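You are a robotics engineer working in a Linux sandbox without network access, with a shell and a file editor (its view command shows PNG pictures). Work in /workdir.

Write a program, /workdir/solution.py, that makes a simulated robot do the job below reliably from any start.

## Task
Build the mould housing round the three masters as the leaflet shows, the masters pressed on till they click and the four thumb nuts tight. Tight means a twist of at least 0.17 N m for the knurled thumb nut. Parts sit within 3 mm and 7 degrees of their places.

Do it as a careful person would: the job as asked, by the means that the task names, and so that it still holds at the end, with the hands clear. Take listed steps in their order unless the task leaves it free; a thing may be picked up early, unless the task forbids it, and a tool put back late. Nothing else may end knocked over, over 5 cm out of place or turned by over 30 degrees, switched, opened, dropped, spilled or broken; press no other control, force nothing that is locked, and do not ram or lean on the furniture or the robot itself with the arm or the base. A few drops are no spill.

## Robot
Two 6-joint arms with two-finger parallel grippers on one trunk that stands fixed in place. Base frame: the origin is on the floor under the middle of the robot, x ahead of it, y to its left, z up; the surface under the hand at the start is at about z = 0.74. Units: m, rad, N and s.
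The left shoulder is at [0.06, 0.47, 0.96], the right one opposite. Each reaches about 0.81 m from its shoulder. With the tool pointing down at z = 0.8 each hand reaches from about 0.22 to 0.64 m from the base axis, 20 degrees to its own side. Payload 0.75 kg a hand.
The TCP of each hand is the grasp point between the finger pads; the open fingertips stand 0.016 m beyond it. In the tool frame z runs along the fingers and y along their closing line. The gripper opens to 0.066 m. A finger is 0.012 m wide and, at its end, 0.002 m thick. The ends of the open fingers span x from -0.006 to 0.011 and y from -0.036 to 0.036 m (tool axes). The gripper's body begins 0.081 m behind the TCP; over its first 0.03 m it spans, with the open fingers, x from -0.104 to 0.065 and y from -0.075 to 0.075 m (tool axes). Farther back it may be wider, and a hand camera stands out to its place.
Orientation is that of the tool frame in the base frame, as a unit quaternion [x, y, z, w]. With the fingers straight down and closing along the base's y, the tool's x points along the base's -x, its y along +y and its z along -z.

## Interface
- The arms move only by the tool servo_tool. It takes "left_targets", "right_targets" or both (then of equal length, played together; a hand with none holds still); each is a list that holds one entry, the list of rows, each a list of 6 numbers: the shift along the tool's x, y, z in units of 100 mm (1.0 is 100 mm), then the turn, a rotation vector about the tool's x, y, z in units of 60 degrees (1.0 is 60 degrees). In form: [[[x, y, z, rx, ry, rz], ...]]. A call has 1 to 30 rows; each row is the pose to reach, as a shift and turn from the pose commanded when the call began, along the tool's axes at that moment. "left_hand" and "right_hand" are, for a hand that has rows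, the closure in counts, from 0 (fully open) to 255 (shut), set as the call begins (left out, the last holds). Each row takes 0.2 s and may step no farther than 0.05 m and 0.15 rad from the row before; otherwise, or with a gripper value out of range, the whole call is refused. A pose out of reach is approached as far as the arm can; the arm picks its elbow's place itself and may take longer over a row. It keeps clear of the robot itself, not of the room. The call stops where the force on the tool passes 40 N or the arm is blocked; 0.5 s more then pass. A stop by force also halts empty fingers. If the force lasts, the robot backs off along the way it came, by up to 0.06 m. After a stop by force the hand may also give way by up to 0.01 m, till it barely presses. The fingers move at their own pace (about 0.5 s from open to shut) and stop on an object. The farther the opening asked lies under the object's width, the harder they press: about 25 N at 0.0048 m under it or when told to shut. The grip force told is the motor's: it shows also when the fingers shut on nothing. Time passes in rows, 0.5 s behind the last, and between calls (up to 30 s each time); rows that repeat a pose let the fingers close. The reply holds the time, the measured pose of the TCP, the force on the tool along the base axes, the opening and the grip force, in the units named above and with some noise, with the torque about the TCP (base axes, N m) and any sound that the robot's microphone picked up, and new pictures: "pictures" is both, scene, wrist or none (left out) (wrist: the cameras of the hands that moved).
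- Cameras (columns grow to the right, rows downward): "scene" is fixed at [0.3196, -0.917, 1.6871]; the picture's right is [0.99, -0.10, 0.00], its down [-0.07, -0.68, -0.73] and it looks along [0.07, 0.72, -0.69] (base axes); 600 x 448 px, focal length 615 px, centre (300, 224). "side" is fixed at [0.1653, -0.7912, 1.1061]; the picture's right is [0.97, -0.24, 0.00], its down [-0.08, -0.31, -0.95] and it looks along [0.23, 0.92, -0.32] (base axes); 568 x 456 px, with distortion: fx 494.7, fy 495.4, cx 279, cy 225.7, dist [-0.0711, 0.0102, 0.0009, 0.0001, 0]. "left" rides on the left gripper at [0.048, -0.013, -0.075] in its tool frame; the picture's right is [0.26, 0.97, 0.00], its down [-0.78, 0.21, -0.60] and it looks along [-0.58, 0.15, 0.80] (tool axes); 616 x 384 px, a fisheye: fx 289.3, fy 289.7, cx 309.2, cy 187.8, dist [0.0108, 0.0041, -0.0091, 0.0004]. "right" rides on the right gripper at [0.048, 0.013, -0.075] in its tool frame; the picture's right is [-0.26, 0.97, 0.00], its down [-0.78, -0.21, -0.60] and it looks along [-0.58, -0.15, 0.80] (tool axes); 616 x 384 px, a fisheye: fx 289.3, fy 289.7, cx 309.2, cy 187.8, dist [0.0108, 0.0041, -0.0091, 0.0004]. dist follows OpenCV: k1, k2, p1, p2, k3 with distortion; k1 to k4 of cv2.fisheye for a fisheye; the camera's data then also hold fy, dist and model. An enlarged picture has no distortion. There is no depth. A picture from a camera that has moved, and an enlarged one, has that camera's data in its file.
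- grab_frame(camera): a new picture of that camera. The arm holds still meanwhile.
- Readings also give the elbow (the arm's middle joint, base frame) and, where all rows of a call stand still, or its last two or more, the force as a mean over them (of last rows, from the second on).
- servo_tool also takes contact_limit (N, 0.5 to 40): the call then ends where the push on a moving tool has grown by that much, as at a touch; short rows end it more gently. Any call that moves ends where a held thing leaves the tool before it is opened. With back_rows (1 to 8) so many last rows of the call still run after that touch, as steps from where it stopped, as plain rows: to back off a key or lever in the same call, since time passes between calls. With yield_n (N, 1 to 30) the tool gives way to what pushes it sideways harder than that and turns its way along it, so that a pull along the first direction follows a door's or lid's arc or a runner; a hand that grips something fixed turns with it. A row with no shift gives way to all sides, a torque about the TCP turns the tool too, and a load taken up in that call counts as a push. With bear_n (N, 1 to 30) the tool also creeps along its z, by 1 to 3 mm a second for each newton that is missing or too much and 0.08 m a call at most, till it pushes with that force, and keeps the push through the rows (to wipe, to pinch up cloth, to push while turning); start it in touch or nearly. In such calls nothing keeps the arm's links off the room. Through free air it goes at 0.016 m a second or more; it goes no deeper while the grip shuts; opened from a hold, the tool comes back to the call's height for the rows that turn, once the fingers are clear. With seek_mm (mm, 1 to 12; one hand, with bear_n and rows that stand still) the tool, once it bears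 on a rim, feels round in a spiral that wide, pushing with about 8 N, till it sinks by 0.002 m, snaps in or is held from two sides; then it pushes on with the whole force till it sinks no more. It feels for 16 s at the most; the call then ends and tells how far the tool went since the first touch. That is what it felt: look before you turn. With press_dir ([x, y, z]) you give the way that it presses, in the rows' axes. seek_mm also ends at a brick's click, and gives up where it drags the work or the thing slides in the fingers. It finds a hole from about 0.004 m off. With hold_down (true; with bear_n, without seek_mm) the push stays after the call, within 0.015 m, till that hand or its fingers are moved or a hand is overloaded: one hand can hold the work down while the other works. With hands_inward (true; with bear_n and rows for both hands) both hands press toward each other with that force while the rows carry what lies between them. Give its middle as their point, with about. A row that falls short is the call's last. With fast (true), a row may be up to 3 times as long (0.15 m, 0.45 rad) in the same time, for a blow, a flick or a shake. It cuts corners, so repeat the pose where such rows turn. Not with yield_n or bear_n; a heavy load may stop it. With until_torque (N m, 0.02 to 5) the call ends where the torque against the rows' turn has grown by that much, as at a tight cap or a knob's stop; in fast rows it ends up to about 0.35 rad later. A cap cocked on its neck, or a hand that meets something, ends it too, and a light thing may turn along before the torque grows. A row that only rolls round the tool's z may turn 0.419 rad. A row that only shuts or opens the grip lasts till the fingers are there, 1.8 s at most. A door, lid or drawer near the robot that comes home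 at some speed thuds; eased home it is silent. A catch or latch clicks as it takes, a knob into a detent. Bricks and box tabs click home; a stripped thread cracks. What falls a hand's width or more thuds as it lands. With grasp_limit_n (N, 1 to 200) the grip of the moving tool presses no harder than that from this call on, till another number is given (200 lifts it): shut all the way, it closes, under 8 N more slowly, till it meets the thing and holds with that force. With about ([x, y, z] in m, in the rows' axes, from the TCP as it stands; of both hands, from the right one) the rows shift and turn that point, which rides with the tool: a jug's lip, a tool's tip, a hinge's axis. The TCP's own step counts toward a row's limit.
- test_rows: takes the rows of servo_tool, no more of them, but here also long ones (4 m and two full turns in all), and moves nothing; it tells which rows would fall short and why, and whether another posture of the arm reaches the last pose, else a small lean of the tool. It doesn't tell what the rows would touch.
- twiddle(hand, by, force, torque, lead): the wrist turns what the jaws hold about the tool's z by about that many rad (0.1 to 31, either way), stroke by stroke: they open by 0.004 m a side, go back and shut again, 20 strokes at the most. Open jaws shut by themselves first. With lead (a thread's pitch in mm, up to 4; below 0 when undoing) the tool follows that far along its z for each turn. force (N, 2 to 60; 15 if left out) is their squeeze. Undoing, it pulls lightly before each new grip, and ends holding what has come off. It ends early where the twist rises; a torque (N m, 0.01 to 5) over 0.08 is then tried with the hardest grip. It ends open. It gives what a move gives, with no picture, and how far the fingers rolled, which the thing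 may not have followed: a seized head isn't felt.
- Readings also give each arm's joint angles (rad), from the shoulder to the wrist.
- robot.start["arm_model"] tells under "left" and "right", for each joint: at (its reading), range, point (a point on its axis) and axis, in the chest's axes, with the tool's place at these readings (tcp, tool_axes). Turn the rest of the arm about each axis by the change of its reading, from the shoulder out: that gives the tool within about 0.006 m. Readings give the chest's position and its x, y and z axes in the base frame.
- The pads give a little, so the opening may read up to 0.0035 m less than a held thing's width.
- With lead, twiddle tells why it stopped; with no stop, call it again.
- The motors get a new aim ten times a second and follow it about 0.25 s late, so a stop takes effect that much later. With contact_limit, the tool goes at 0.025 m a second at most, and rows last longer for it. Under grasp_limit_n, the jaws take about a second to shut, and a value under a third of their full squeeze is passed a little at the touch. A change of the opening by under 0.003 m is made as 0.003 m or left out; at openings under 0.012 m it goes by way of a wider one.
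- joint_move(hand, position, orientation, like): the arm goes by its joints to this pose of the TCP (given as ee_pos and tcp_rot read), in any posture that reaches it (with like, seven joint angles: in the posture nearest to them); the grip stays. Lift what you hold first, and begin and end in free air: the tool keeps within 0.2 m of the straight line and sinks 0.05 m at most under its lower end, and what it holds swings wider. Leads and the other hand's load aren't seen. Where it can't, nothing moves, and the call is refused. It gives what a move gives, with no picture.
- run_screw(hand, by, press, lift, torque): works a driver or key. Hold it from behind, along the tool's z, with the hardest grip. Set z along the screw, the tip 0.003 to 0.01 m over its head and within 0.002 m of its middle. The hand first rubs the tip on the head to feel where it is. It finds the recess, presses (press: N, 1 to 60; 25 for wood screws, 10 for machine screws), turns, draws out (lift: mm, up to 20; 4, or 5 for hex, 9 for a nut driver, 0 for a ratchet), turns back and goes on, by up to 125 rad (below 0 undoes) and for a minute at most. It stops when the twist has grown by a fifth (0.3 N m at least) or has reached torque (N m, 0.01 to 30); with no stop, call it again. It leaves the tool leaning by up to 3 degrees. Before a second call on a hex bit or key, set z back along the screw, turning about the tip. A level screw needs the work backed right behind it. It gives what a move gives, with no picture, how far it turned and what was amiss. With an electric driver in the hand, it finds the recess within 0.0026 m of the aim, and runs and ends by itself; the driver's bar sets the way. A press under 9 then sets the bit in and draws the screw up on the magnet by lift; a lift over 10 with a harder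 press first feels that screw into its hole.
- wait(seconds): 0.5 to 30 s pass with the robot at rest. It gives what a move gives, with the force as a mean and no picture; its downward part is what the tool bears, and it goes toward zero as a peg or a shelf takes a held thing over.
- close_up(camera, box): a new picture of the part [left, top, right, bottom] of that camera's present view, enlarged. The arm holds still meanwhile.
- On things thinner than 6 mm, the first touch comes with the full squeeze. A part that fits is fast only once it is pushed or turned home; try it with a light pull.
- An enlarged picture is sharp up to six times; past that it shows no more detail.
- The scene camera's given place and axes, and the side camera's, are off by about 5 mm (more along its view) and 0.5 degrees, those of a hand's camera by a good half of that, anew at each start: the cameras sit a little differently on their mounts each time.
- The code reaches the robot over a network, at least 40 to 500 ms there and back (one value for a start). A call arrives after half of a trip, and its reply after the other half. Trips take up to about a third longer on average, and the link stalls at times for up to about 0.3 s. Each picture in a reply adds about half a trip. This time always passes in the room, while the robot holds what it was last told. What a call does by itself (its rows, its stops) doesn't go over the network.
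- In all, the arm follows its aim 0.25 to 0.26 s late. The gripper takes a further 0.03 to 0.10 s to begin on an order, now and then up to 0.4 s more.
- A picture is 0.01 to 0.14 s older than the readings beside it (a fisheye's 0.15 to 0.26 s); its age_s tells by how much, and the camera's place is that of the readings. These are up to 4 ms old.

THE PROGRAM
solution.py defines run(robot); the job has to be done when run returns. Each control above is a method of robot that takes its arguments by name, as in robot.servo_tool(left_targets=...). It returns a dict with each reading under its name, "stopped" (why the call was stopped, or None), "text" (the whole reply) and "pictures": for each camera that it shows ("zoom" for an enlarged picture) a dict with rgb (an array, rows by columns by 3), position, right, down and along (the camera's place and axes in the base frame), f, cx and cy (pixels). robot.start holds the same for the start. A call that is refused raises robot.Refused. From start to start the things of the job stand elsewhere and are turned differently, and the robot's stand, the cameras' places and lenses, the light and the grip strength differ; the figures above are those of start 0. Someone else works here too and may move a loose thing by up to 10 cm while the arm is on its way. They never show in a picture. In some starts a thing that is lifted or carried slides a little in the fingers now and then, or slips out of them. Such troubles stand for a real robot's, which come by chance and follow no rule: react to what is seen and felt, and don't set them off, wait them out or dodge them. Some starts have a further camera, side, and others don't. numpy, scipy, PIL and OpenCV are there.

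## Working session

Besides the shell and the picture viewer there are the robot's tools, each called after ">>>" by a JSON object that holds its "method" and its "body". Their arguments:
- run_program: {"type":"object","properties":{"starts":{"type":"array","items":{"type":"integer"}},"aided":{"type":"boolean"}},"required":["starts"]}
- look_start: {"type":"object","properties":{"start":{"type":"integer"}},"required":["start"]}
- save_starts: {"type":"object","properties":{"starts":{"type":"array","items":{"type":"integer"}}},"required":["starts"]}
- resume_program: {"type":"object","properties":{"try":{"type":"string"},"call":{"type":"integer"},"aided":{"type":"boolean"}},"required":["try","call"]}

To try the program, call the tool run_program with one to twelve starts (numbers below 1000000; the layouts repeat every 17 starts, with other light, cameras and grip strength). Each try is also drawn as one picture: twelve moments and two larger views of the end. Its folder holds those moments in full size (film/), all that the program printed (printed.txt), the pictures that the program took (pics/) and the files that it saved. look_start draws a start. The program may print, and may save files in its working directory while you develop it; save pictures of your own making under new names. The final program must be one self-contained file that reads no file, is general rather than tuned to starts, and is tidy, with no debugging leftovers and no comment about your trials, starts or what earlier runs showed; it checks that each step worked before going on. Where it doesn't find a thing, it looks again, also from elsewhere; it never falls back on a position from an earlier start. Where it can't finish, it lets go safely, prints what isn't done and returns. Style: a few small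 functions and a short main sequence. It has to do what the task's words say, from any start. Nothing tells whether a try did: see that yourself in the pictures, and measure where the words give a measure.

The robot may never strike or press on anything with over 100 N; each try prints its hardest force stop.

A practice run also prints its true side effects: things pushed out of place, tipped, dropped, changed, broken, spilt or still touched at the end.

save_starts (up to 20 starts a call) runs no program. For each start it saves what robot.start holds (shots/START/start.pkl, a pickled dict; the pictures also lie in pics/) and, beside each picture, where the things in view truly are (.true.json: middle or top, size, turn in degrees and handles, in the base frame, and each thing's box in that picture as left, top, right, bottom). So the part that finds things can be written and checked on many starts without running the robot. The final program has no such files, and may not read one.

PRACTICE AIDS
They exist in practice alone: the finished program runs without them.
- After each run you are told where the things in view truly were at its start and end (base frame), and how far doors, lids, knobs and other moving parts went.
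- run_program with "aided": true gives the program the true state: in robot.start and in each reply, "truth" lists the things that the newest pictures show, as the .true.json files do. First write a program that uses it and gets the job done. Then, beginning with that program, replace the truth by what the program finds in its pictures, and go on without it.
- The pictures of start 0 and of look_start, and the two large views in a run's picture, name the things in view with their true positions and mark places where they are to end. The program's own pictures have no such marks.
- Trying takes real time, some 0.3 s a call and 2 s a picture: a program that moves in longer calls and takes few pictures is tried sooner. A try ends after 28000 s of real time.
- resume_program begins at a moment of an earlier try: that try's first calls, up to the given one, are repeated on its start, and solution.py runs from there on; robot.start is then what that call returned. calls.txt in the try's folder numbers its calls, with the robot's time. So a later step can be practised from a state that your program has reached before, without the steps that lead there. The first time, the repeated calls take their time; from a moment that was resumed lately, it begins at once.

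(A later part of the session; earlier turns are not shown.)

>>> {"method": "run_program", "body": {"starts": [85,87,88,90,92,95,96,97,98,99,100,101]}}

```text
start 85: the program ran to its end; ended at 1960 s after 1480 calls; force stops 0; side effects: none; picture: runs/035_start85/film.png
truly, at the start (base frame, m): slotted corner post middle [0.373, 0.266, 0.775], turned -26.0 degrees; slotted corner post middle [0.422, 0.323, 0.775], turned -89.0 degrees; slotted corner post middle [0.337, 0.173, 0.775], turned -43.0 degrees; slotted corner post middle [0.256, 0.027, 0.752], turned 28.0 degrees; long acrylic wall middle [0.55, -0.185, 0.773], turned -90.0 degrees; long acrylic wall middle [0.495, -0.185, 0.773], turned -90.0 degrees; short acrylic wall middle [0.44, -0.185, 0.773], turned -90.0 degrees; short acrylic wall middle [0.385, -0.185, 0.773], turned -90.0 degrees; black clamp frame middle [0.51, 0.27, 0.766], turned -90.0 degrees; orange egg master middle [0.339, -0.024, 0.762], turned -140.0 degrees; purple crystal master middle [0.363, 0.125, 0.762], turned -96.0 degrees; red cone master middle [0.375, 0.028, 0.759], turned -31.0 degrees; knurled thumb nut middle [0.441, -0.086, 0.757], turned -23.0 degrees; knurled thumb nut middle [0.38, -0.097, 0.757], turned 117.0 degrees; knurled thumb nut middle [0.487, -0.296, 0.757], turned 159.0 degrees; knurled thumb nut middle [0.364, -0.338, 0.746], turned -122.0 degrees
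truly, at the end (base frame, m): slotted corner post middle [0.513, 0.116, 0.784], turned -89.0 degrees; slotted corner post middle [0.426, -0.037, 0.784], turned 91.0 degrees; slotted corner post middle [0.516, -0.034, 0.784], turned -89.0 degrees; slotted corner post middle [0.424, 0.113, 0.784], turned -89.0 degrees; long acrylic wall middle [0.425, 0.038, 0.785], turned -89.0 degrees; long acrylic wall middle [0.514, 0.041, 0.785], turned -89.0 degrees; short acrylic wall middle [0.471, -0.035, 0.785], turned -179.0 degrees; short acrylic wall middle [0.468, 0.115, 0.785], turned -178.0 degrees; black clamp frame middle [0.468, 0.038, 0.811], turned -89.0 degrees; orange egg master middle [0.468, 0.079, 0.78], turned -56.0 degrees; purple crystal master middle [0.469, 0.039, 0.781], turned -89.0 degrees; red cone master middle [0.47, -0.001, 0.781], turned -141.0 degrees; knurled thumb nut middle [0.423, 0.113, 0.82], turned 178.0 degrees; knurled thumb nut middle [0.513, 0.115, 0.82], turned -81.0 degrees; knurled thumb nut middle [0.425, -0.037, 0.82], turned -66.0 degrees; knurled thumb nut middle [0.515, -0.035, 0.82], turned 146.0 degrees
Mishap: the nut is not seen in its place
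DONE
calls 1480 time 1960 cpu 118

start 87: the program ran to its end; ended at 2530 s after 1635 calls; force stops 0; side effects: none; picture: runs/035_start87/film.png
truly, at the start (base frame, m): slotted corner post middle [0.349, 0.282, 0.775], turned -162.0 degrees; slotted corner post middle [0.433, 0.38, 0.775], turned 40.0 degrees; slotted corner post middle [0.353, 0.373, 0.775], turned 99.0 degrees; slotted corner post middle [0.473, 0.277, 0.775], turned -123.0 degrees; long acrylic wall middle [0.6, -0.085, 0.773], turned -90.0 degrees; long acrylic wall middle [0.545, -0.085, 0.773], turned -90.0 degrees; short acrylic wall middle [0.49, -0.085, 0.773], turned -90.0 degrees; short acrylic wall middle [0.435, -0.085, 0.773], turned -90.0 degrees; black clamp frame middle [0.56, 0.37, 0.766], turned -90.0 degrees; orange egg master middle [0.406, 0.103, 0.762], turned -168.0 degrees; purple crystal master middle [0.385, 0.24, 0.769], turned -90.0 degrees; red cone master middle [0.412, 0.154, 0.759], turned 145.0 degrees; knurled thumb nut middle [0.634, 0.153, 0.757], turned 147.0 degrees; knurled thumb nut middle [0.327, -0.051, 0.751], turned -61.0 degrees; knurled thumb nut middle [0.457, -0.188, 0.757], turned -139.0 degrees; knurled thumb nut middle [0.571, -0.184, 0.757], turned -155.0 degrees
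truly, at the end (base frame, m): slotted corner post middle [0.563, 0.213, 0.784], turned -1.0 degrees; slotted corner post middle [0.469, 0.065, 0.784], turned 178.0 degrees; slotted corner post middle [0.56, 0.062, 0.784], turned -1.0 degrees; slotted corner post middle [0.472, 0.214, 0.784], turned 89.0 degrees; long acrylic wall middle [0.471, 0.14, 0.785], turned -91.0 degrees; long acrylic wall middle [0.561, 0.137, 0.785], turned 89.0 degrees; short acrylic wall middle [0.514, 0.063, 0.785], turned 178.0 degrees; short acrylic wall middle [0.516, 0.213, 0.785], turned -1.0 degrees; black clamp frame middle [0.514, 0.137, 0.811], turned -91.0 degrees; orange egg master middle [0.517, 0.179, 0.78], turned 127.0 degrees; purple crystal master middle [0.516, 0.139, 0.781], turned 148.0 degrees; red cone master middle [0.515, 0.099, 0.781], turned 80.0 degrees; knurled thumb nut middle [0.559, 0.063, 0.82], turned 41.0 degrees; knurled thumb nut middle [0.562, 0.213, 0.82], turned -68.0 degrees; knurled thumb nut middle [0.469, 0.065, 0.82], turned -110.0 degrees; knurled thumb nut middle [0.472, 0.215, 0.82], turned 72.0 degrees
Mishap: the left arm was stopped
DONE
calls 1635 time 2530 cpu 140

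start 88: the program ran to its end; ended at 2509 s after 1633 calls; force stops 0; side effects: none; picture: runs/035_start88/film.png
truly, at the start (base frame, m): slotted corner post middle [0.535, 0.431, 0.752], turned -7.0 degrees; slotted corner post middle [0.403, 0.249, 0.775], turned -35.0 degrees; slotted corner post middle [0.438, 0.421, 0.752], turned -166.0 degrees; slotted corner post middle [0.301, -0.02, 0.752], turned -173.0 degrees; long acrylic wall middle [0.6, -0.185, 0.773], turned -90.0 degrees; long acrylic wall middle [0.545, -0.185, 0.773], turned -90.0 degrees; short acrylic wall middle [0.49, -0.185, 0.773], turned -90.0 degrees; short acrylic wall middle [0.435, -0.185, 0.773], turned -90.0 degrees; black clamp frame middle [0.56, 0.27, 0.766], turned -90.0 degrees; orange egg master middle [0.385, 0.02, 0.768], turned -90.0 degrees; purple crystal master middle [0.403, 0.095, 0.762], turned -105.0 degrees; red cone master middle [0.426, -0.035, 0.759], turned -97.0 degrees; knurled thumb nut middle [0.623, -0.083, 0.757], turned -76.0 degrees; knurled thumb nut middle [0.347, -0.17, 0.757], turned -142.0 degrees; knurled thumb nut middle [0.394, -0.289, 0.757], turned -1.0 degrees; knurled thumb nut middle [0.459, -0.281, 0.757], turned 32.0 degrees
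truly, at the end (base frame, m): slotted corner post middle [0.47, -0.034, 0.784], turned 89.0 degrees; slotted corner post middle [0.56, -0.035, 0.784], turned 0.0 degrees; slotted corner post middle [0.561, 0.115, 0.784], turned -90.0 degrees; slotted corner post middle [0.471, 0.115, 0.784], turned 179.0 degrees; long acrylic wall middle [0.471, 0.041, 0.785], turned -90.0 degrees; long acrylic wall middle [0.561, 0.04, 0.785], turned 90.0 degrees; short acrylic wall middle [0.515, -0.035, 0.785], turned 180.0 degrees; short acrylic wall middle [0.516, 0.114, 0.785], turned 180.0 degrees; black clamp frame middle [0.514, 0.039, 0.811], turned -91.0 degrees; orange egg master middle [0.516, 0.081, 0.78], turned -92.0 degrees; purple crystal master middle [0.515, 0.041, 0.781], turned -151.0 degrees; red cone master middle [0.515, 0.001, 0.781], turned 178.0 degrees; knurled thumb nut middle [0.471, 0.116, 0.82], turned 154.0 degrees; knurled thumb nut middle [0.559, -0.035, 0.82], turned -91.0 degrees; knurled thumb nut middle [0.47, -0.034, 0.82], turned 64.0 degrees; knurled thumb nut middle [0.561, 0.115, 0.82], turned 46.0 degrees
Mishap: the left arm was stopped on its way
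Mishap: the nut is not where it was
Mishap: the right arm was stopped
DONE
calls 1633 time 2509 cpu 177

start 90: the program ran to its end; ended at 2762 s after 1930 calls; force stops 0; side effects: none; picture: runs/035_start90/film.png
truly, at the start (base frame, m): slotted corner post middle [0.367, 0.268, 0.775], turned 154.0 degrees; slotted corner post middle [0.292, 0.23, 0.775], turned 177.0 degrees; slotted corner post middle [0.311, 0.42, 0.752], turned -179.0 degrees; slotted corner post middle [0.304, 0.182, 0.775], turned -175.0 degrees; long acrylic wall middle [0.55, -0.185, 0.773], turned -90.0 degrees; long acrylic wall middle [0.495, -0.185, 0.773], turned -90.0 degrees; short acrylic wall middle [0.44, -0.185, 0.773], turned -90.0 degrees; short acrylic wall middle [0.385, -0.185, 0.773], turned -90.0 degrees; black clamp frame middle [0.51, 0.27, 0.766], turned -90.0 degrees; orange egg master middle [0.335, 0.02, 0.768], turned -90.0 degrees; purple crystal master middle [0.371, 0.137, 0.762], turned -35.0 degrees; red cone master middle [0.335, 0.08, 0.769], turned -90.0 degrees; knurled thumb nut middle [0.315, -0.022, 0.757], turned -150.0 degrees; knurled thumb nut middle [0.275, 0.06, 0.749], turned 131.0 degrees; knurled thumb nut middle [0.416, -0.287, 0.757], turned -134.0 degrees; knurled thumb nut middle [0.293, -0.321, 0.752], turned 179.0 degrees
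truly, at the end (base frame, m): slotted corner post middle [0.423, -0.035, 0.784], turned -1.0 degrees; slotted corner post middle [0.515, 0.113, 0.784], turned -1.0 degrees; slotted corner post middle [0.425, 0.114, 0.784], turned 179.0 degrees; slotted corner post middle [0.514, -0.037, 0.784], turned 89.0 degrees; long acrylic wall middle [0.424, 0.039, 0.785], turned -91.0 degrees; long acrylic wall middle [0.514, 0.038, 0.785], turned -90.0 degrees; short acrylic wall middle [0.469, -0.036, 0.785], turned 179.0 degrees; short acrylic wall middle [0.47, 0.113, 0.785], turned 179.0 degrees; black clamp frame middle [0.467, 0.038, 0.811], turned -91.0 degrees; orange egg master middle [0.469, 0.079, 0.78], turned -113.0 degrees; purple crystal master middle [0.469, 0.039, 0.781], turned 149.0 degrees; red cone master middle [0.469, -0.001, 0.781], turned -144.0 degrees; knurled thumb nut middle [0.515, 0.114, 0.82], turned -56.0 degrees; knurled thumb nut middle [0.483, -0.088, 0.757], turned 142.0 degrees; knurled thumb nut middle [0.513, -0.036, 0.82], turned 95.0 degrees; knurled thumb nut middle [0.423, -0.035, 0.82], turned -27.0 degrees
Mishap: the cone is not where it was
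Mishap: the left arm was stopped
Mishap: the nut is not seen in its place
Mishap: the nut is not seen in its place
Mishap: the nut is not seen on its stud
Mishap: the nut is not seen on its stud
Mishap: no way is found to take the nut to its place
Mishap: no way is found to take the nut to its place
Mishap: no way is found to take the nut to its place
Mishap: no way is found to take the nut to its place
Mishap: no way is found to take the nut to its place
Mishap: no way is found to take the nut to its place
Mishap: no way is found to take the nut to its place
GAVE UP at 15
calls 1930 time 2762 cpu 222

start 92: the program ran to its end; ended at 1864 s after 1419 calls; force stops 0; side effects: none; picture: runs/035_start92/film.png
truly, at the start (base frame, m): slotted corner post middle [0.35, 0.307, 0.775], turned -128.0 degrees; slotted corner post middle [0.425, 0.189, 0.775], turned -69.0 degrees; slotted corner post middle [0.408, 0.375, 0.775], turned 46.0 degrees; slotted corner post middle [0.288, 0.277, 0.775], turned 122.0 degrees; long acrylic wall middle [0.55, -0.185, 0.773], turned -90.0 degrees; long acrylic wall middle [0.495, -0.185, 0.773], turned -90.0 degrees; short acrylic wall middle [0.44, -0.185, 0.773], turned -90.0 degrees; short acrylic wall middle [0.385, -0.185, 0.773], turned -90.0 degrees; black clamp frame middle [0.51, 0.27, 0.766], turned -90.0 degrees; orange egg master middle [0.366, -0.047, 0.762], turned 96.0 degrees; purple crystal master middle [0.335, 0.14, 0.769], turned -90.0 degrees; red cone master middle [0.332, 0.064, 0.759], turned 34.0 degrees; knurled thumb nut middle [0.346, -0.135, 0.757], turned -144.0 degrees; knurled thumb nut middle [0.309, 0.199, 0.757], turned -159.0 degrees; knurled thumb nut middle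 [0.426, -0.258, 0.757], turned -173.0 degrees; knurled thumb nut middle [0.497, -0.311, 0.749], turned -92.0 degrees
truly, at the end (base frame, m): slotted corner post middle [0.425, -0.036, 0.784], turned 0.0 degrees; slotted corner post middle [0.425, 0.113, 0.784], turned -90.0 degrees; slotted corner post middle [0.515, -0.037, 0.784], turned -90.0 degrees; slotted corner post middle [0.516, 0.114, 0.784], turned -1.0 degrees; long acrylic wall middle [0.426, 0.039, 0.785], turned -90.0 degrees; long acrylic wall middle [0.516, 0.039, 0.785], turned -90.0 degrees; short acrylic wall middle [0.471, -0.035, 0.785], turned 180.0 degrees; short acrylic wall middle [0.471, 0.114, 0.785], turned -179.0 degrees; black clamp frame middle [0.469, 0.038, 0.811], turned -90.0 degrees; orange egg master middle [0.47, 0.079, 0.78], turned 156.0 degrees; purple crystal master middle [0.47, 0.039, 0.781], turned -31.0 degrees; red cone master middle [0.47, -0.001, 0.781], turned 47.0 degrees; knurled thumb nut middle [0.425, -0.036, 0.82], turned -101.0 degrees; knurled thumb nut middle [0.515, 0.114, 0.82], turned -136.0 degrees; knurled thumb nut middle [0.515, -0.036, 0.82], turned 104.0 degrees; knurled thumb nut middle [0.425, 0.114, 0.82], turned -30.0 degrees
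Mishap: the nut is not where it was
DONE
calls 1419 time 1864 cpu 94

start 95: the program ran to its end; ended at 2330 s after 1690 calls; force stops 0; side effects: none; picture: runs/035_start95/film.png
truly, at the start (base frame, m): slotted corner post middle [0.429, 0.287, 0.775], turned 68.0 degrees; slotted corner post middle [0.365, 0.237, 0.764], turned 160.0 degrees; slotted corner post middle [0.429, 0.422, 0.775], turned 147.0 degrees; slotted corner post middle [0.463, 0.471, 0.752], turned -153.0 degrees; long acrylic wall middle [0.65, -0.135, 0.773], turned -90.0 degrees; long acrylic wall middle [0.595, -0.135, 0.773], turned -90.0 degrees; short acrylic wall middle [0.54, -0.135, 0.773], turned -90.0 degrees; short acrylic wall middle [0.485, -0.135, 0.773], turned -90.0 degrees; black clamp frame middle [0.61, 0.32, 0.766], turned -90.0 degrees; orange egg master middle [0.441, 0.027, 0.763], turned -76.0 degrees; purple crystal master middle [0.438, 0.085, 0.762], turned -78.0 degrees; red cone master middle [0.435, 0.13, 0.769], turned -90.0 degrees; knurled thumb nut middle [0.393, 0.001, 0.757], turned -31.0 degrees; knurled thumb nut middle [0.45, -0.098, 0.757], turned 81.0 degrees; knurled thumb nut middle [0.509, -0.295, 0.746], turned 7.0 degrees; knurled thumb nut middle [0.451, -0.222, 0.757], turned 158.0 degrees
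truly, at the end (base frame, m): slotted corner post middle [0.521, 0.012, 0.784], turned 178.0 degrees; slotted corner post middle [0.61, 0.01, 0.784], turned 88.0 degrees; slotted corner post middle [0.614, 0.16, 0.784], turned 87.0 degrees; slotted corner post middle [0.524, 0.162, 0.784], turned -91.0 degrees; long acrylic wall middle [0.522, 0.087, 0.785], turned 88.0 degrees; long acrylic wall middle [0.613, 0.085, 0.785], turned 89.0 degrees; short acrylic wall middle [0.565, 0.011, 0.785], turned 179.0 degrees; short acrylic wall middle [0.569, 0.161, 0.785], turned 179.0 degrees; black clamp frame middle [0.565, 0.085, 0.811], turned -91.0 degrees; orange egg master middle [0.568, 0.127, 0.78], turned -104.0 degrees; purple crystal master middle [0.567, 0.087, 0.781], turned 88.0 degrees; red cone master middle [0.566, 0.047, 0.781], turned -60.0 degrees; knurled thumb nut middle [0.61, 0.011, 0.82], turned -81.0 degrees; knurled thumb nut middle [0.613, 0.161, 0.82], turned 13.0 degrees; knurled thumb nut middle [0.523, 0.163, 0.82], turned -53.0 degrees; knurled thumb nut middle [0.52, 0.013, 0.82], turned 48.0 degrees
Mishap: the post is not where it was
DONE
calls 1690 time 2330 cpu 139

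start 96: the program ran to its end; ended at 2505 s after 1677 calls; force stops 0; side effects: none; picture: runs/035_start96/film.png
truly, at the start (base frame, m): slotted corner post middle [0.325, 0.248, 0.775], turned 75.0 degrees; slotted corner post middle [0.384, 0.332, 0.775], turned 51.0 degrees; slotted corner post middle [0.493, 0.41, 0.752], turned -100.0 degrees; slotted corner post middle [0.422, 0.433, 0.752], turned -171.0 degrees; long acrylic wall middle [0.55, -0.185, 0.773], turned -90.0 degrees; long acrylic wall middle [0.495, -0.185, 0.773], turned -90.0 degrees; short acrylic wall middle [0.44, -0.185, 0.773], turned -90.0 degrees; short acrylic wall middle [0.385, -0.185, 0.773], turned -90.0 degrees; black clamp frame middle [0.51, 0.27, 0.766], turned -90.0 degrees; orange egg master middle [0.349, 0.02, 0.762], turned 151.0 degrees; purple crystal master middle [0.335, 0.14, 0.769], turned -90.0 degrees; red cone master middle [0.355, 0.051, 0.759], turned -124.0 degrees; knurled thumb nut middle [0.391, 0.171, 0.757], turned 41.0 degrees; knurled thumb nut middle [0.601, -0.25, 0.746], turned -10.0 degrees; knurled thumb nut middle [0.303, -0.213, 0.757], turned 1.0 degrees; knurled thumb nut middle [0.397, -0.253, 0.757], turned -65.0 degrees
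truly, at the end (base frame, m): slotted corner post middle [0.518, 0.109, 0.784], turned -2.0 degrees; slotted corner post middle [0.424, -0.038, 0.784], turned 88.0 degrees; slotted corner post middle [0.514, -0.04, 0.784], turned -92.0 degrees; slotted corner post middle [0.428, 0.112, 0.784], turned -92.0 degrees; long acrylic wall middle [0.427, 0.037, 0.785], turned -92.0 degrees; long acrylic wall middle [0.516, 0.035, 0.785], turned -91.0 degrees; short acrylic wall middle [0.473, 0.11, 0.785], turned 178.0 degrees; short acrylic wall middle [0.47, -0.038, 0.785], turned 179.0 degrees; black clamp frame middle [0.469, 0.035, 0.811], turned -92.0 degrees; orange egg master middle [0.471, 0.076, 0.78], turned -25.0 degrees; purple crystal master middle [0.47, 0.036, 0.781], turned 148.0 degrees; red cone master middle [0.469, -0.004, 0.781], turned 175.0 degrees; knurled thumb nut middle [0.517, 0.11, 0.82], turned 22.0 degrees; knurled thumb nut middle [0.427, 0.112, 0.82], turned 43.0 degrees; knurled thumb nut middle [0.513, -0.04, 0.82], turned 74.0 degrees; knurled thumb nut middle [0.423, -0.037, 0.82], turned 167.0 degrees
Mishap: the crystal is not where it was
Mishap: the nut is not seen in its place
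Mishap: the nut is not seen in its place
DONE
calls 1677 time 2505 cpu 145

start 97: the program ran to its end; ended at 1953 s after 1473 calls; force stops 0; side effects: none; picture: runs/035_start97/film.png
truly, at the start (base frame, m): slotted corner post middle [0.342, 0.355, 0.775], turned -112.0 degrees; slotted corner post middle [0.302, 0.266, 0.775], turned -163.0 degrees; slotted corner post middle [0.297, 0.329, 0.775], turned -15.0 degrees; slotted corner post middle [0.429, 0.446, 0.764], turned 114.0 degrees; long acrylic wall middle [0.55, -0.135, 0.773], turned -90.0 degrees; long acrylic wall middle [0.495, -0.135, 0.773], turned -90.0 degrees; short acrylic wall middle [0.44, -0.135, 0.773], turned -90.0 degrees; short acrylic wall middle [0.385, -0.135, 0.773], turned -90.0 degrees; black clamp frame middle [0.51, 0.32, 0.766], turned -90.0 degrees; orange egg master middle [0.36, -0.005, 0.762], turned 157.0 degrees; purple crystal master middle [0.335, 0.19, 0.769], turned -90.0 degrees; red cone master middle [0.381, 0.139, 0.759], turned 55.0 degrees; knurled thumb nut middle [0.582, 0.098, 0.757], turned 22.0 degrees; knurled thumb nut middle [0.277, -0.072, 0.751], turned -72.0 degrees; knurled thumb nut middle [0.478, -0.234, 0.757], turned -139.0 degrees; knurled thumb nut middle [0.292, -0.14, 0.757], turned -5.0 degrees
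truly, at the end (base frame, m): slotted corner post middle [0.427, 0.012, 0.784], turned 0.0 degrees; slotted corner post middle [0.517, 0.162, 0.784], turned 90.0 degrees; slotted corner post middle [0.516, 0.012, 0.784], turned -88.0 degrees; slotted corner post middle [0.426, 0.162, 0.784], turned 90.0 degrees; long acrylic wall middle [0.427, 0.087, 0.785], turned -90.0 degrees; long acrylic wall middle [0.516, 0.087, 0.785], turned 90.0 degrees; short acrylic wall middle [0.471, 0.013, 0.785], turned 180.0 degrees; short acrylic wall middle [0.472, 0.161, 0.785], turned 0.0 degrees; black clamp frame middle [0.47, 0.086, 0.811], turned -90.0 degrees; orange egg master middle [0.471, 0.128, 0.78], turned 132.0 degrees; purple crystal master middle [0.471, 0.088, 0.781], turned -30.0 degrees; red cone master middle [0.471, 0.048, 0.781], turned 91.0 degrees; knurled thumb nut middle [0.516, 0.013, 0.82], turned 142.0 degrees; knurled thumb nut middle [0.426, 0.163, 0.82], turned 37.0 degrees; knurled thumb nut middle [0.426, 0.013, 0.82], turned 88.0 degrees; knurled thumb nut middle [0.516, 0.163, 0.82], turned -80.0 degrees
Mishap: the left arm was stopped
DONE
calls 1473 time 1953 cpu 124

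start 98: the program ran to its end; ended at 2301 s after 1469 calls; force stops 0; side effects: none; picture: runs/035_start98/film.png
truly, at the start (base frame, m): slotted corner post middle [0.286, 0.14, 0.775], turned -113.0 degrees; slotted corner post middle [0.396, 0.37, 0.775], turned 160.0 degrees; slotted corner post middle [0.272, 0.288, 0.764], turned 180.0 degrees; slotted corner post middle [0.288, 0.353, 0.775], turned -162.0 degrees; long acrylic wall middle [0.55, -0.185, 0.773], turned -90.0 degrees; long acrylic wall middle [0.495, -0.185, 0.773], turned -90.0 degrees; short acrylic wall middle [0.44, -0.185, 0.773], turned -90.0 degrees; short acrylic wall middle [0.385, -0.185, 0.773], turned -90.0 degrees; black clamp frame middle [0.51, 0.27, 0.766], turned -90.0 degrees; orange egg master middle [0.374, -0.027, 0.762], turned 34.0 degrees; purple crystal master middle [0.355, 0.13, 0.762], turned -9.0 degrees; red cone master middle [0.369, 0.063, 0.759], turned 89.0 degrees; knurled thumb nut middle [0.294, -0.083, 0.757], turned -63.0 degrees; knurled thumb nut middle [0.575, 0.012, 0.757], turned -48.0 degrees; knurled thumb nut middle [0.517, -0.289, 0.757], turned -34.0 degrees; knurled thumb nut middle [0.434, -0.315, 0.746], turned 172.0 degrees
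truly, at the end (base frame, m): slotted corner post middle [0.519, -0.034, 0.784], turned -90.0 degrees; slotted corner post middle [0.428, 0.114, 0.784], turned 88.0 degrees; slotted corner post middle [0.429, -0.035, 0.784], turned -90.0 degrees; slotted corner post middle [0.518, 0.115, 0.784], turned 0.0 degrees; long acrylic wall middle [0.429, 0.04, 0.785], turned -89.0 degrees; long acrylic wall middle [0.519, 0.041, 0.785], turned -90.0 degrees; short acrylic wall middle [0.474, -0.034, 0.785], turned -179.0 degrees; short acrylic wall middle [0.474, 0.114, 0.785], turned -179.0 degrees; black clamp frame middle [0.472, 0.04, 0.811], turned -90.0 degrees; orange egg master middle [0.473, 0.08, 0.78], turned -163.0 degrees; purple crystal master middle [0.473, 0.04, 0.781], turned 90.0 degrees; red cone master middle [0.473, 0.0, 0.781], turned -51.0 degrees; knurled thumb nut middle [0.428, -0.035, 0.82], turned -170.0 degrees; knurled thumb nut middle [0.518, 0.115, 0.82], turned 46.0 degrees; knurled thumb nut middle [0.428, 0.115, 0.82], turned -174.0 degrees; knurled thumb nut middle [0.518, -0.035, 0.82], turned 87.0 degrees
Mishap: the crystal is not where it was
DONE
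calls 1469 time 2301 cpu 128

start 99: the program ran to its end; ended at 2454 s after 1680 calls; force stops 0; side effects: none; picture: runs/035_start99/film.png
truly, at the start (base frame, m): slotted corner post middle [0.566, 0.198, 0.775], turned 108.0 degrees; slotted corner post middle [0.39, 0.284, 0.775], turned 69.0 degrees; slotted corner post middle [0.334, 0.478, 0.752], turned -17.0 degrees; slotted corner post middle [0.328, 0.239, 0.775], turned -3.0 degrees; long acrylic wall middle [0.55, -0.135, 0.773], turned -90.0 degrees; long acrylic wall middle [0.495, -0.135, 0.773], turned -90.0 degrees; short acrylic wall middle [0.44, -0.135, 0.773], turned -90.0 degrees; short acrylic wall middle [0.385, -0.135, 0.773], turned -90.0 degrees; black clamp frame middle [0.51, 0.32, 0.766], turned -90.0 degrees; orange egg master middle [0.347, -0.008, 0.762], turned -111.0 degrees; purple crystal master middle [0.335, 0.19, 0.769], turned -90.0 degrees; red cone master middle [0.355, 0.139, 0.759], turned -144.0 degrees; knurled thumb nut middle [0.296, 0.03, 0.757], turned -81.0 degrees; knurled thumb nut middle [0.6, -0.079, 0.746], turned -168.0 degrees; knurled thumb nut middle [0.376, -0.226, 0.757], turned -16.0 degrees; knurled thumb nut middle [0.366, -0.288, 0.746], turned -144.0 degrees
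truly, at the end (base frame, m): slotted corner post middle [0.426, 0.011, 0.784], turned 89.0 degrees; slotted corner post middle [0.516, 0.01, 0.784], turned 90.0 degrees; slotted corner post middle [0.426, 0.161, 0.784], turned -1.0 degrees; slotted corner post middle [0.516, 0.16, 0.784], turned 180.0 degrees; long acrylic wall middle [0.425, 0.086, 0.785], turned 90.0 degrees; long acrylic wall middle [0.516, 0.085, 0.785], turned 90.0 degrees; short acrylic wall middle [0.47, 0.01, 0.785], turned 180.0 degrees; short acrylic wall middle [0.471, 0.16, 0.785], turned 0.0 degrees; black clamp frame middle [0.469, 0.084, 0.811], turned -90.0 degrees; orange egg master middle [0.471, 0.126, 0.78], turned 25.0 degrees; purple crystal master middle [0.471, 0.086, 0.781], turned -90.0 degrees; red cone master middle [0.471, 0.046, 0.781], turned -6.0 degrees; knurled thumb nut middle [0.515, 0.011, 0.82], turned -24.0 degrees; knurled thumb nut middle [0.426, 0.161, 0.82], turned 95.0 degrees; knurled thumb nut middle [0.425, 0.011, 0.82], turned 33.0 degrees; knurled thumb nut middle [0.516, 0.161, 0.82], turned 175.0 degrees
Mishap: the long wall has turned in the fingers
Mishap: the nut is not seen in its place
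Mishap: the nut is not seen in its place
DONE
calls 1680 time 2454 cpu 154

start 100: the program ran to its end; ended at 1912 s after 1354 calls; force stops 0; side effects: none; picture: runs/035_start100/film.png
truly, at the start (base frame, m): slotted corner post middle [0.373, 0.308, 0.775], turned -110.0 degrees; slotted corner post middle [0.294, 0.159, 0.775], turned -172.0 degrees; slotted corner post middle [0.62, 0.068, 0.752], turned -92.0 degrees; slotted corner post middle [0.296, 0.246, 0.775], turned -145.0 degrees; long acrylic wall middle [0.55, -0.185, 0.773], turned -90.0 degrees; long acrylic wall middle [0.495, -0.185, 0.773], turned -90.0 degrees; short acrylic wall middle [0.44, -0.185, 0.773], turned -90.0 degrees; short acrylic wall middle [0.385, -0.185, 0.773], turned -90.0 degrees; black clamp frame middle [0.51, 0.27, 0.766], turned -90.0 degrees; orange egg master middle [0.367, -0.058, 0.763], turned 123.0 degrees; purple crystal master middle [0.371, 0.119, 0.762], turned -75.0 degrees; red cone master middle [0.335, 0.08, 0.769], turned -90.0 degrees; knurled thumb nut middle [0.598, -0.125, 0.746], turned -158.0 degrees; knurled thumb nut middle [0.294, -0.013, 0.757], turned -48.0 degrees; knurled thumb nut middle [0.518, -0.297, 0.757], turned -37.0 degrees; knurled thumb nut middle [0.332, -0.335, 0.746], turned 42.0 degrees
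truly, at the end (base frame, m): slotted corner post middle [0.423, 0.113, 0.784], turned 90.0 degrees; slotted corner post middle [0.514, -0.036, 0.784], turned 89.0 degrees; slotted corner post middle [0.513, 0.113, 0.784], turned -180.0 degrees; slotted corner post middle [0.424, -0.037, 0.784], turned 1.0 degrees; long acrylic wall middle [0.424, 0.037, 0.785], turned -90.0 degrees; long acrylic wall middle [0.514, 0.039, 0.785], turned -90.0 degrees; short acrylic wall middle [0.469, -0.036, 0.785], turned -179.0 degrees; short acrylic wall middle [0.469, 0.112, 0.785], turned -180.0 degrees; black clamp frame middle [0.466, 0.037, 0.811], turned -90.0 degrees; orange egg master middle [0.468, 0.078, 0.78], turned -52.0 degrees; purple crystal master middle [0.468, 0.038, 0.781], turned 150.0 degrees; red cone master middle [0.468, -0.002, 0.781], turned -49.0 degrees; knurled thumb nut middle [0.422, 0.113, 0.82], turned 155.0 degrees; knurled thumb nut middle [0.512, 0.114, 0.82], turned -123.0 degrees; knurled thumb nut middle [0.423, -0.037, 0.82], turned 90.0 degrees; knurled thumb nut middle [0.513, -0.036, 0.82], turned -99.0 degrees
DONE
calls 1354 time 1912 cpu 92

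start 101: the program ran to its end; ended at 3636 s after 2256 calls; force stops 0; side effects: none; picture: runs/035_start101/film.png
truly, at the start (base frame, m): slotted corner post middle [0.463, 0.266, 0.775], turned 27.0 degrees; slotted corner post middle [0.435, 0.482, 0.752], turned -99.0 degrees; slotted corner post middle [0.502, 0.424, 0.775], turned -18.0 degrees; slotted corner post middle [0.425, 0.325, 0.775], turned 106.0 degrees; long acrylic wall middle [0.65, -0.135, 0.773], turned -90.0 degrees; long acrylic wall middle [0.595, -0.135, 0.773], turned -90.0 degrees; short acrylic wall middle [0.54, -0.135, 0.773], turned -90.0 degrees; short acrylic wall middle [0.485, -0.135, 0.773], turned -90.0 degrees; black clamp frame middle [0.61, 0.32, 0.766], turned -90.0 degrees; orange egg master middle [0.435, 0.07, 0.768], turned -90.0 degrees; purple crystal master middle [0.435, 0.19, 0.769], turned -90.0 degrees; red cone master middle [0.478, -0.001, 0.759], turned -63.0 degrees; knurled thumb nut middle [0.666, 0.129, 0.757], turned -105.0 degrees; knurled thumb nut middle [0.396, 0.071, 0.757], turned -5.0 degrees; knurled thumb nut middle [0.462, -0.277, 0.746], turned 132.0 degrees; knurled thumb nut middle [0.602, -0.262, 0.752], turned -17.0 degrees
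truly, at the end (base frame, m): slotted corner post middle [0.516, 0.017, 0.784], turned 0.0 degrees; slotted corner post middle [0.519, 0.167, 0.784], turned 90.0 degrees; slotted corner post middle [0.609, 0.167, 0.784], turned -91.0 degrees; slotted corner post middle [0.607, 0.016, 0.784], turned -1.0 degrees; long acrylic wall middle [0.518, 0.091, 0.785], turned 89.0 degrees; long acrylic wall middle [0.608, 0.091, 0.785], turned 90.0 degrees; short acrylic wall middle [0.561, 0.016, 0.785], turned 179.0 degrees; short acrylic wall middle [0.563, 0.167, 0.785], turned -180.0 degrees; black clamp frame middle [0.561, 0.091, 0.811], turned -91.0 degrees; orange egg master middle [0.563, 0.132, 0.78], turned -72.0 degrees; purple crystal master middle [0.562, 0.092, 0.781], turned -32.0 degrees; red cone master middle [0.562, 0.052, 0.781], turned 155.0 degrees; knurled thumb nut middle [0.607, 0.017, 0.82], turned 49.0 degrees; knurled thumb nut middle [0.608, 0.167, 0.82], turned 29.0 degrees; knurled thumb nut middle [0.517, 0.018, 0.82], turned -62.0 degrees; knurled thumb nut middle [0.518, 0.168, 0.82], turned -176.0 degrees
Mishap: the base plate is not where it was
Mishap: the long wall is not seen in its place
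Mishap: the nut is not seen in its place
Mishap: the nut is not seen in its place
Mishap: the nut is not seen in its place
Mishap: the nut is not where it was
Mishap: the nut is not seen in its place
DONE
calls 2256 time 3636 cpu 237
```

```bash
cd /workdir; for d in runs/035_start*; do echo "== $d"; grep -h -E "TROUBLE|STOP" $d/log.txt | cut -c1-220; done
```

```text
== runs/035_start100
== runs/035_start101
[371 542] TROUBLE track_plate:1678 < look_at_slot:1687 < insert:1839 < carry:2151 < seat:2166 < fill:2184 < persist:2233 the base plate is not where it was
[726 1040] TROUBLE seat:2176 < fill:2184 < persist:2233 the long wall is not seen in its place
[1372 2051] TROUBLE seat:2176 < fill:2184 < persist:2233 the nut is not seen in its place
[1619 2500] TROUBLE seat:2176 < fill:2184 < persist:2233 the nut is not seen in its place
[1727 2679] TROUBLE seat:2176 < fill:2184 < persist:2233 the nut is not seen in its place
[1960 3137] TROUBLE sight_lying:1661 < pick:1720 < carry:2146 < seat:2166 < fill:2184 < persist:2233 the nut is not where it was
[2078 3316] TROUBLE seat:2176 < fill:2184 < persist:2233 the nut is not seen in its place
== runs/035_start85
[1087 1353] TROUBLE seat:2176 < fill:2184 < persist:2233 the nut is not seen in its place
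== runs/035_start87
[88 198]    STOP servo_tool stopped in row 6 (left hand): the held thing left the tool; the commanded pose is now the measured one ['stopped in row 6 (left hand): the held thing left the tool; the commanded pose is now t
[88 198] TROUBLE swoop:1583 < pick:1735 < move_aside:2111 < fetch_early:2125 < seat:2163 < fill:2184 < persist:2233 the left arm was stopped
== runs/035_start88
[523 721]    STOP servo_tool stopped in row 10 (left hand): the held thing left the tool; the commanded pose is now the measured one ['stopped in row 10 (left hand): the held thing left the tool; the commanded pose is no
[523 721] TROUBLE travel:1079 < bring:1752 < insert:1835 < carry:2151 < seat:2166 < fill:2184 < persist:2233 the left arm was stopped on its way
[1024 1387] TROUBLE sight_lying:1661 < pick:1720 < carry:2146 < seat:2166 < fill:2184 < persist:2233 the nut is not where it was
[1367 2044]    STOP servo_tool stopped in row 5 (right hand): the held thing left the tool; the commanded pose is now the measured one ['stopped in row 5 (right hand): the held thing left the tool; the commanded pose is 
[1367 2044] TROUBLE swoop:1583 < pick:1735 < carry:2146 < seat:2166 < fill:2184 < persist:2233 the right arm was stopped
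== runs/035_start90
[246 333] TROUBLE sight_lying:1661 < pick:1720 < carry:2146 < seat:2166 < fill:2184 < persist:2233 the cone is not where it was
[1221 1568]    STOP servo_tool stopped in row 1 (left hand): the held thing left the tool; the commanded pose is now the measured one ['stopped in row 1 (left hand): the held thing left the tool; the commanded pose is no
[1221 1568] TROUBLE command:1555 < step:1564 < step:2319 < line_up:1607 < insert:1843 < carry:2151 < seat:2166 < fill:2184 < persist:2233 the left arm was stopped
[1310 1704] TROUBLE seat:2176 < fill:2184 < persist:2233 the nut is not seen in its place
[1386 1820] TROUBLE seat:2176 < fill:2184 < persist:2233 the nut is not seen in its place
[1439 1925] TROUBLE look:1985 < regrip:2008 < stroke:2026 < turn:2036 < tighten:2048 < screw_down:2073 < fill:2191 < persist:2233 the nut is not seen on its stud
[1568 2117] TROUBLE look:1985 < regrip:2008 < stroke:2026 < turn:2036 < tighten:2048 < screw_down:2073 < fill:2191 < persist:2233 the nut is not seen on its stud
[1744 2390] TROUBLE carry:2156 < seat:2166 < fill:2184 < persist:2233 no way is found to take the nut to its place
[1780 2460] TROUBLE carry:2156 < seat:2166 < fill:2184 < persist:2233 no way is found to take the nut to its place
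[1810 2520] TROUBLE carry:2156 < seat:2166 < fill:2184 < persist:2233 no way is found to take the nut to its place
[1840 2581] TROUBLE carry:2156 < seat:2166 < fill:2184 < persist:2233 no way is found to take the nut to its place
[1870 2641] TROUBLE carry:2156 < seat:2166 < fill:2184 < persist:2233 no way is found to take the nut to its place
[1900 2702] TROUBLE carry:2156 < seat:2166 < fill:2184 < persist:2233 no way is found to take the nut to its place
[1930 2762] TROUBLE carry:2156 < seat:2166 < fill:2184 < persist:2233 no way is found to take the nut to its place
== runs/035_start92
[1249 1602] TROUBLE sight_lying:1661 < pick:1720 < carry:2146 < seat:2166 < fill:2184 < persist:2233 the nut is not where it was
== runs/035_start95
[574 672] TROUBLE sight_lying:1661 < pick:1720 < carry:2146 < seat:2166 < fill:2184 < persist:2233 the post is not where it was
== runs/035_start96
[195 333] TROUBLE sight_lying:1661 < pick:1720 < carry:2146 < seat:2166 < fill:2184 < persist:2233 the crystal is not where it was
[1323 1905] TROUBLE seat:2176 < fill:2184 < persist:2233 the nut is not seen in its place
[1521 2219] TROUBLE seat:2176 < fill:2184 < persist:2233 the nut is not seen in its place
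== runs/035_start97
[939 1057]    STOP servo_tool stopped in row 6 (left hand): the held thing left the tool; the commanded pose is now the measured one ['stopped in row 6 (left hand): the held thing left the tool; the commanded pose is now
[939 1057] TROUBLE swoop:1583 < pick:1735 < carry:2146 < seat:2166 < fill:2184 < persist:2233 the left arm was stopped
== runs/035_start98
[221 393] TROUBLE sight_lying:1661 < pick:1720 < carry:2146 < seat:2166 < fill:2184 < persist:2233 the crystal is not where it was
== runs/035_start99
[694 896] TROUBLE insert:1838 < carry:2151 < seat:2166 < fill:2184 < persist:2233 the long wall has turned in the fingers
[1187 1632] TROUBLE seat:2176 < fill:2184 < persist:2233 the nut is not seen in its place
[1263 1753] TROUBLE seat:2176 < fill:2184 < persist:2233 the nut is not seen in its place
```

```bash
cd /workdir && for d in runs/035_start*; do echo "== $d"; grep -h -E "TIGHT|heard" $d/log.txt | cut -c1-170; done
```

```text
== runs/035_start100
[209 329]     heard: snap
[289 424]     heard: snap
[344 482]     heard: snap
[997 1342]    TIGHT idle 0.130: -5 -3 -1 -5 -8 4 -4 -1 0 4 37 30 turned 2280 right span 115 lean 35
[1121 1530]    TIGHT idle 0.095: 2 -1 2 4 2 -2 8 12 12 18 16 22 22 24 22 26 turned 2250 left span 167 lean 0
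[1244 1721]    TIGHT idle 0.110: -1 0 -2 -4 1 -3 -2 -3 -1 -1 10 14 14 20 18 9 18 32 turned 2370 right span 167 lean 0
[1343 1889]    TIGHT idle 0.110: -5 -3 -1 1 -3 -1 -1 -5 -3 23 28 turned 2273 left span 167 lean 0
== runs/035_start101
[150 266]     heard: snap
[204 327]     heard: snap
[322 475]     heard: snap
[1326 1986]    TIGHT idle 0.110: -2 3 -4 1 18 3 -13 15 31 20 -4 -11 33 turned 2112 right span 32 lean 48
[1562 2425]    TIGHT idle 0.150: -2 -5 -5 -8 -8 -3 -3 4 17 -5 7 4 9 9 11 -2 15 14 16 21 22 35 turned 2350 left span 117 lean 35
[1951 3117]    TIGHT idle 0.130: -5 -2 -5 5 2 21 20 22 17 16 13 12 8 -5 22 26 turned 2183 right span 88 lean 42
[2245 3612]    TIGHT idle 0.100: 3 0 3 4 2 2 4 1 0 5 20 24 19 21 31 turned 2343 left span 167 lean 0
== runs/035_start85
[188 287]     heard: snap
[273 388]     heard: snap
[359 481]     heard: snap
[1037 1302]    TIGHT idle 0.130: -8 -4 2 -4 -3 3 -7 0 29 4 -3 27 turned 2259 right span 117 lean 35
[1206 1558]    TIGHT idle 0.115: 2 2 2 -1 1 -2 -0 -3 2 2 6 12 15 20 22 16 20 18 10 -2 17 23 23 26 turned 2453 left span 167 lean 0
[1341 1745]    TIGHT idle 0.105: -3 -2 0 0 1 2 0 1 -2 -1 7 20 18 24 turned 2363 right span 167 lean 0
[1469 1939]    TIGHT idle 0.125: 2 2 -1 -2 2 1 -2 2 8 20 18 22 30 turned 2291 left span 167 lean 0
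== runs/035_start87
[255 447]     heard: snap
[300 500]     heard: snap
[422 646]     heard: snap
[1205 1757]    TIGHT idle 0.110: 1 -1 0 2 33 23 9 3 -12 8 28 turned 2134 right span 42 lean 48
[1334 1965]    TIGHT idle 0.120: 1 -2 2 -2 -4 0 0 0 11 12 19 15 18 23 19 25 turned 2284 left span 167 lean 0
[1483 2271]    TIGHT idle 0.120: -8 0 -10 1 -3 13 19 20 14 18 9 15 16 11 -7 17 28 turned 2247 right span 90 lean 42
[1624 2507]    TIGHT idle 0.110: -2 -1 7 3 -1 -1 7 -1 9 9 17 14 18 26 18 14 4 -23 24 29 turned 2320 left span 167 lean 0
== runs/035_start88
[128 226]     heard: snap
[286 414]     heard: snap
[377 528]     heard: snap
[1193 1728]    TIGHT idle 0.120: -1 -3 -5 14 18 36 21 14 2 9 40 turned 2126 right span 82 lean 35
[1348 2016]    TIGHT idle 0.100: -1 -2 -3 3 -2 3 6 8 19 8 5 19 18 19 16 13 23 19 31 turned 2290 left span 110 lean 25
[1513 2294]    TIGHT idle 0.120: 2 -5 -4 0 5 16 18 18 25 25 turned 2149 right span 132 lean 15
[1621 2486]    TIGHT idle 0.100: -5 -2 -3 -4 -2 4 -3 -2 -6 8 27 38 turned 2316 left span 167 lean 0
== runs/035_start90
[152 233]     heard: snap
[234 319]     heard: snap
[327 468]     heard: snap
[992 1286]    TIGHT idle 0.145: -2 -3 -2 -4 -7 2 -3 -3 4 -2 36 20 14 -1 0 30 turned 2291 right span 120 lean 35
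[1126 1474]    TIGHT idle 0.090: 0 7 1 0 1 -1 2 -1 -2 1 7 14 4 15 22 20 20 12 -17 15 26 turned 2426 left span 167 lean 0
[1739 2383]    TIGHT idle 0.115: -0 2 -0 -0 -0 1 8 17 -13 17 14 18 24 26 turned 2232 right span 167 lean 0
== runs/035_start92
[149 251]     heard: snap
[201 300]     heard: snap
[290 397]     heard: snap
[989 1229]    TIGHT idle 0.130: -7 -2 2 -1 -6 2 -7 -5 5 7 12 7 -8 36 3 18 30 turned 2277 right span 112 lean 35
[1120 1415]    TIGHT idle 0.090: 2 3 3 -1 -1 0 1 0 2 2 7 15 -2 6 15 22 17 23 23 25 turned 2417 left span 167 lean 0
[1240 1586]    TIGHT idle 0.105: -2 -1 -6 -1 -1 2 12 13 16 19 22 -10 0 7 28 turned 2211 right span 167 lean 0
[1408 1843]    TIGHT idle 0.105: -3 -1 2 1 -5 -2 -2 -1 0 26 28 turned 2273 left span 167 lean 0
== runs/035_start95
[189 280]     heard: snap
[299 399]     heard: snap
[384 476]     heard: snap
[1254 1580]    TIGHT idle 0.110: 7 16 -3 2 27 30 turned 1996 right span 40 lean 48
[1382 1831]    TIGHT idle 0.110: -5 -3 1 -5 -4 -1 -5 0 1 -3 3 5 3 17 24 20 5 20 20 25 turned 2393 left span 102 lean 35
[1523 2104]    TIGHT idle 0.110: -6 0 2 -11 0 -5 -4 -2 3 -6 14 19 8 15 14 20 9 14 19 26 turned 2292 right span 92 lean 42
[1679 2309]    TIGHT idle 0.110: 0 -1 -4 -3 -4 0 -5 -1 3 20 19 10 -12 23 26 turned 2309 left span 167 lean 0
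== runs/035_start96
[188 322]     heard: snap
[277 479]     heard: snap
[365 588]     heard: snap
[1107 1590]    TIGHT idle 0.110: -5 -4 3 -4 -3 3 0 -5 6 8 31 30 turned 2280 right span 115 lean 35
[1238 1804]    TIGHT idle 0.110: 3 -2 -3 4 -5 2 2 4 10 8 17 10 14 14 16 18 21 28 turned 2284 left span 135 lean 15
[1466 2152]    TIGHT idle 0.090: 3 -2 3 1 3 5 9 22 24 turned 2187 right span 167 lean 0
[1666 2482]    TIGHT idle 0.120: 0 2 1 -2 -5 0 4 -1 -5 15 14 21 26 turned 2291 left span 167 lean 0
== runs/035_start97
[167 261]     heard: snap
[216 305]     heard: snap
[333 432]     heard: snap
[1107 1386]    TIGHT idle 0.110: -8 -2 -10 -1 -8 0 6 -10 9 24 24 19 4 -8 10 35 turned 2266 right span 80 lean 35
[1224 1553]    TIGHT idle 0.130: 1 -1 -1 1 -1 1 1 10 11 4 8 12 11 8 4 -5 12 9 20 28 turned 2286 left span 167 lean 0
[1347 1763]    TIGHT idle 0.110: 1 -5 0 -2 -2 13 12 18 17 23 21 24 19 4 -2 10 24 turned 2212 right span 132 lean 25
[1462 1931]    TIGHT idle 0.110: -2 -4 -7 -1 1 2 -2 2 5 21 22 7 2 25 turned 2304 left span 167 lean 0
== runs/035_start98
[214 379]     heard: snap
[331 588]     heard: snap
[416 700]     heard: snap
[1104 1677]    TIGHT idle 0.130: 3 -1 -3 -1 -5 -1 1 -2 2 0 39 24 14 21 10 -12 14 27 turned 2334 right span 115 lean 35
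[1231 1882]    TIGHT idle 0.100: -1 4 0 2 -1 5 11 9 16 14 18 2 18 17 19 19 23 23 29 turned 2247 left span 167 lean 0
[1350 2078]    TIGHT idle 0.110: -2 -1 6 1 1 2 -4 2 4 7 23 23 24 26 turned 2334 right span 167 lean 0
[1458 2277]    TIGHT idle 0.100: 0 -3 1 1 -2 3 -1 -1 16 20 17 24 8 -6 18 30 turned 2284 left span 167 lean 0
== runs/035_start99
[177 298]     heard: snap
[225 346]     heard: snap
[308 446]     heard: snap
[1105 1519]    TIGHT idle 0.110: -4 -9 -6 3 -8 24 34 turned 2104 right span 88 lean 42
[1448 2042]    TIGHT idle 0.110: -2 -3 0 1 0 0 -1 1 2 2 21 19 18 18 22 10 -5 14 25 turned 2379 left span 167 lean 0
[1559 2254]    TIGHT idle 0.110: 2 1 5 12 14 13 8 -3 -14 27 25 turned 2106 right span 125 lean 25
[1669 2433]    TIGHT idle 0.115: -3 -1 4 4 -6 3 -3 4 5 24 20 23 30 turned 2291 left span 167 lean 0
```

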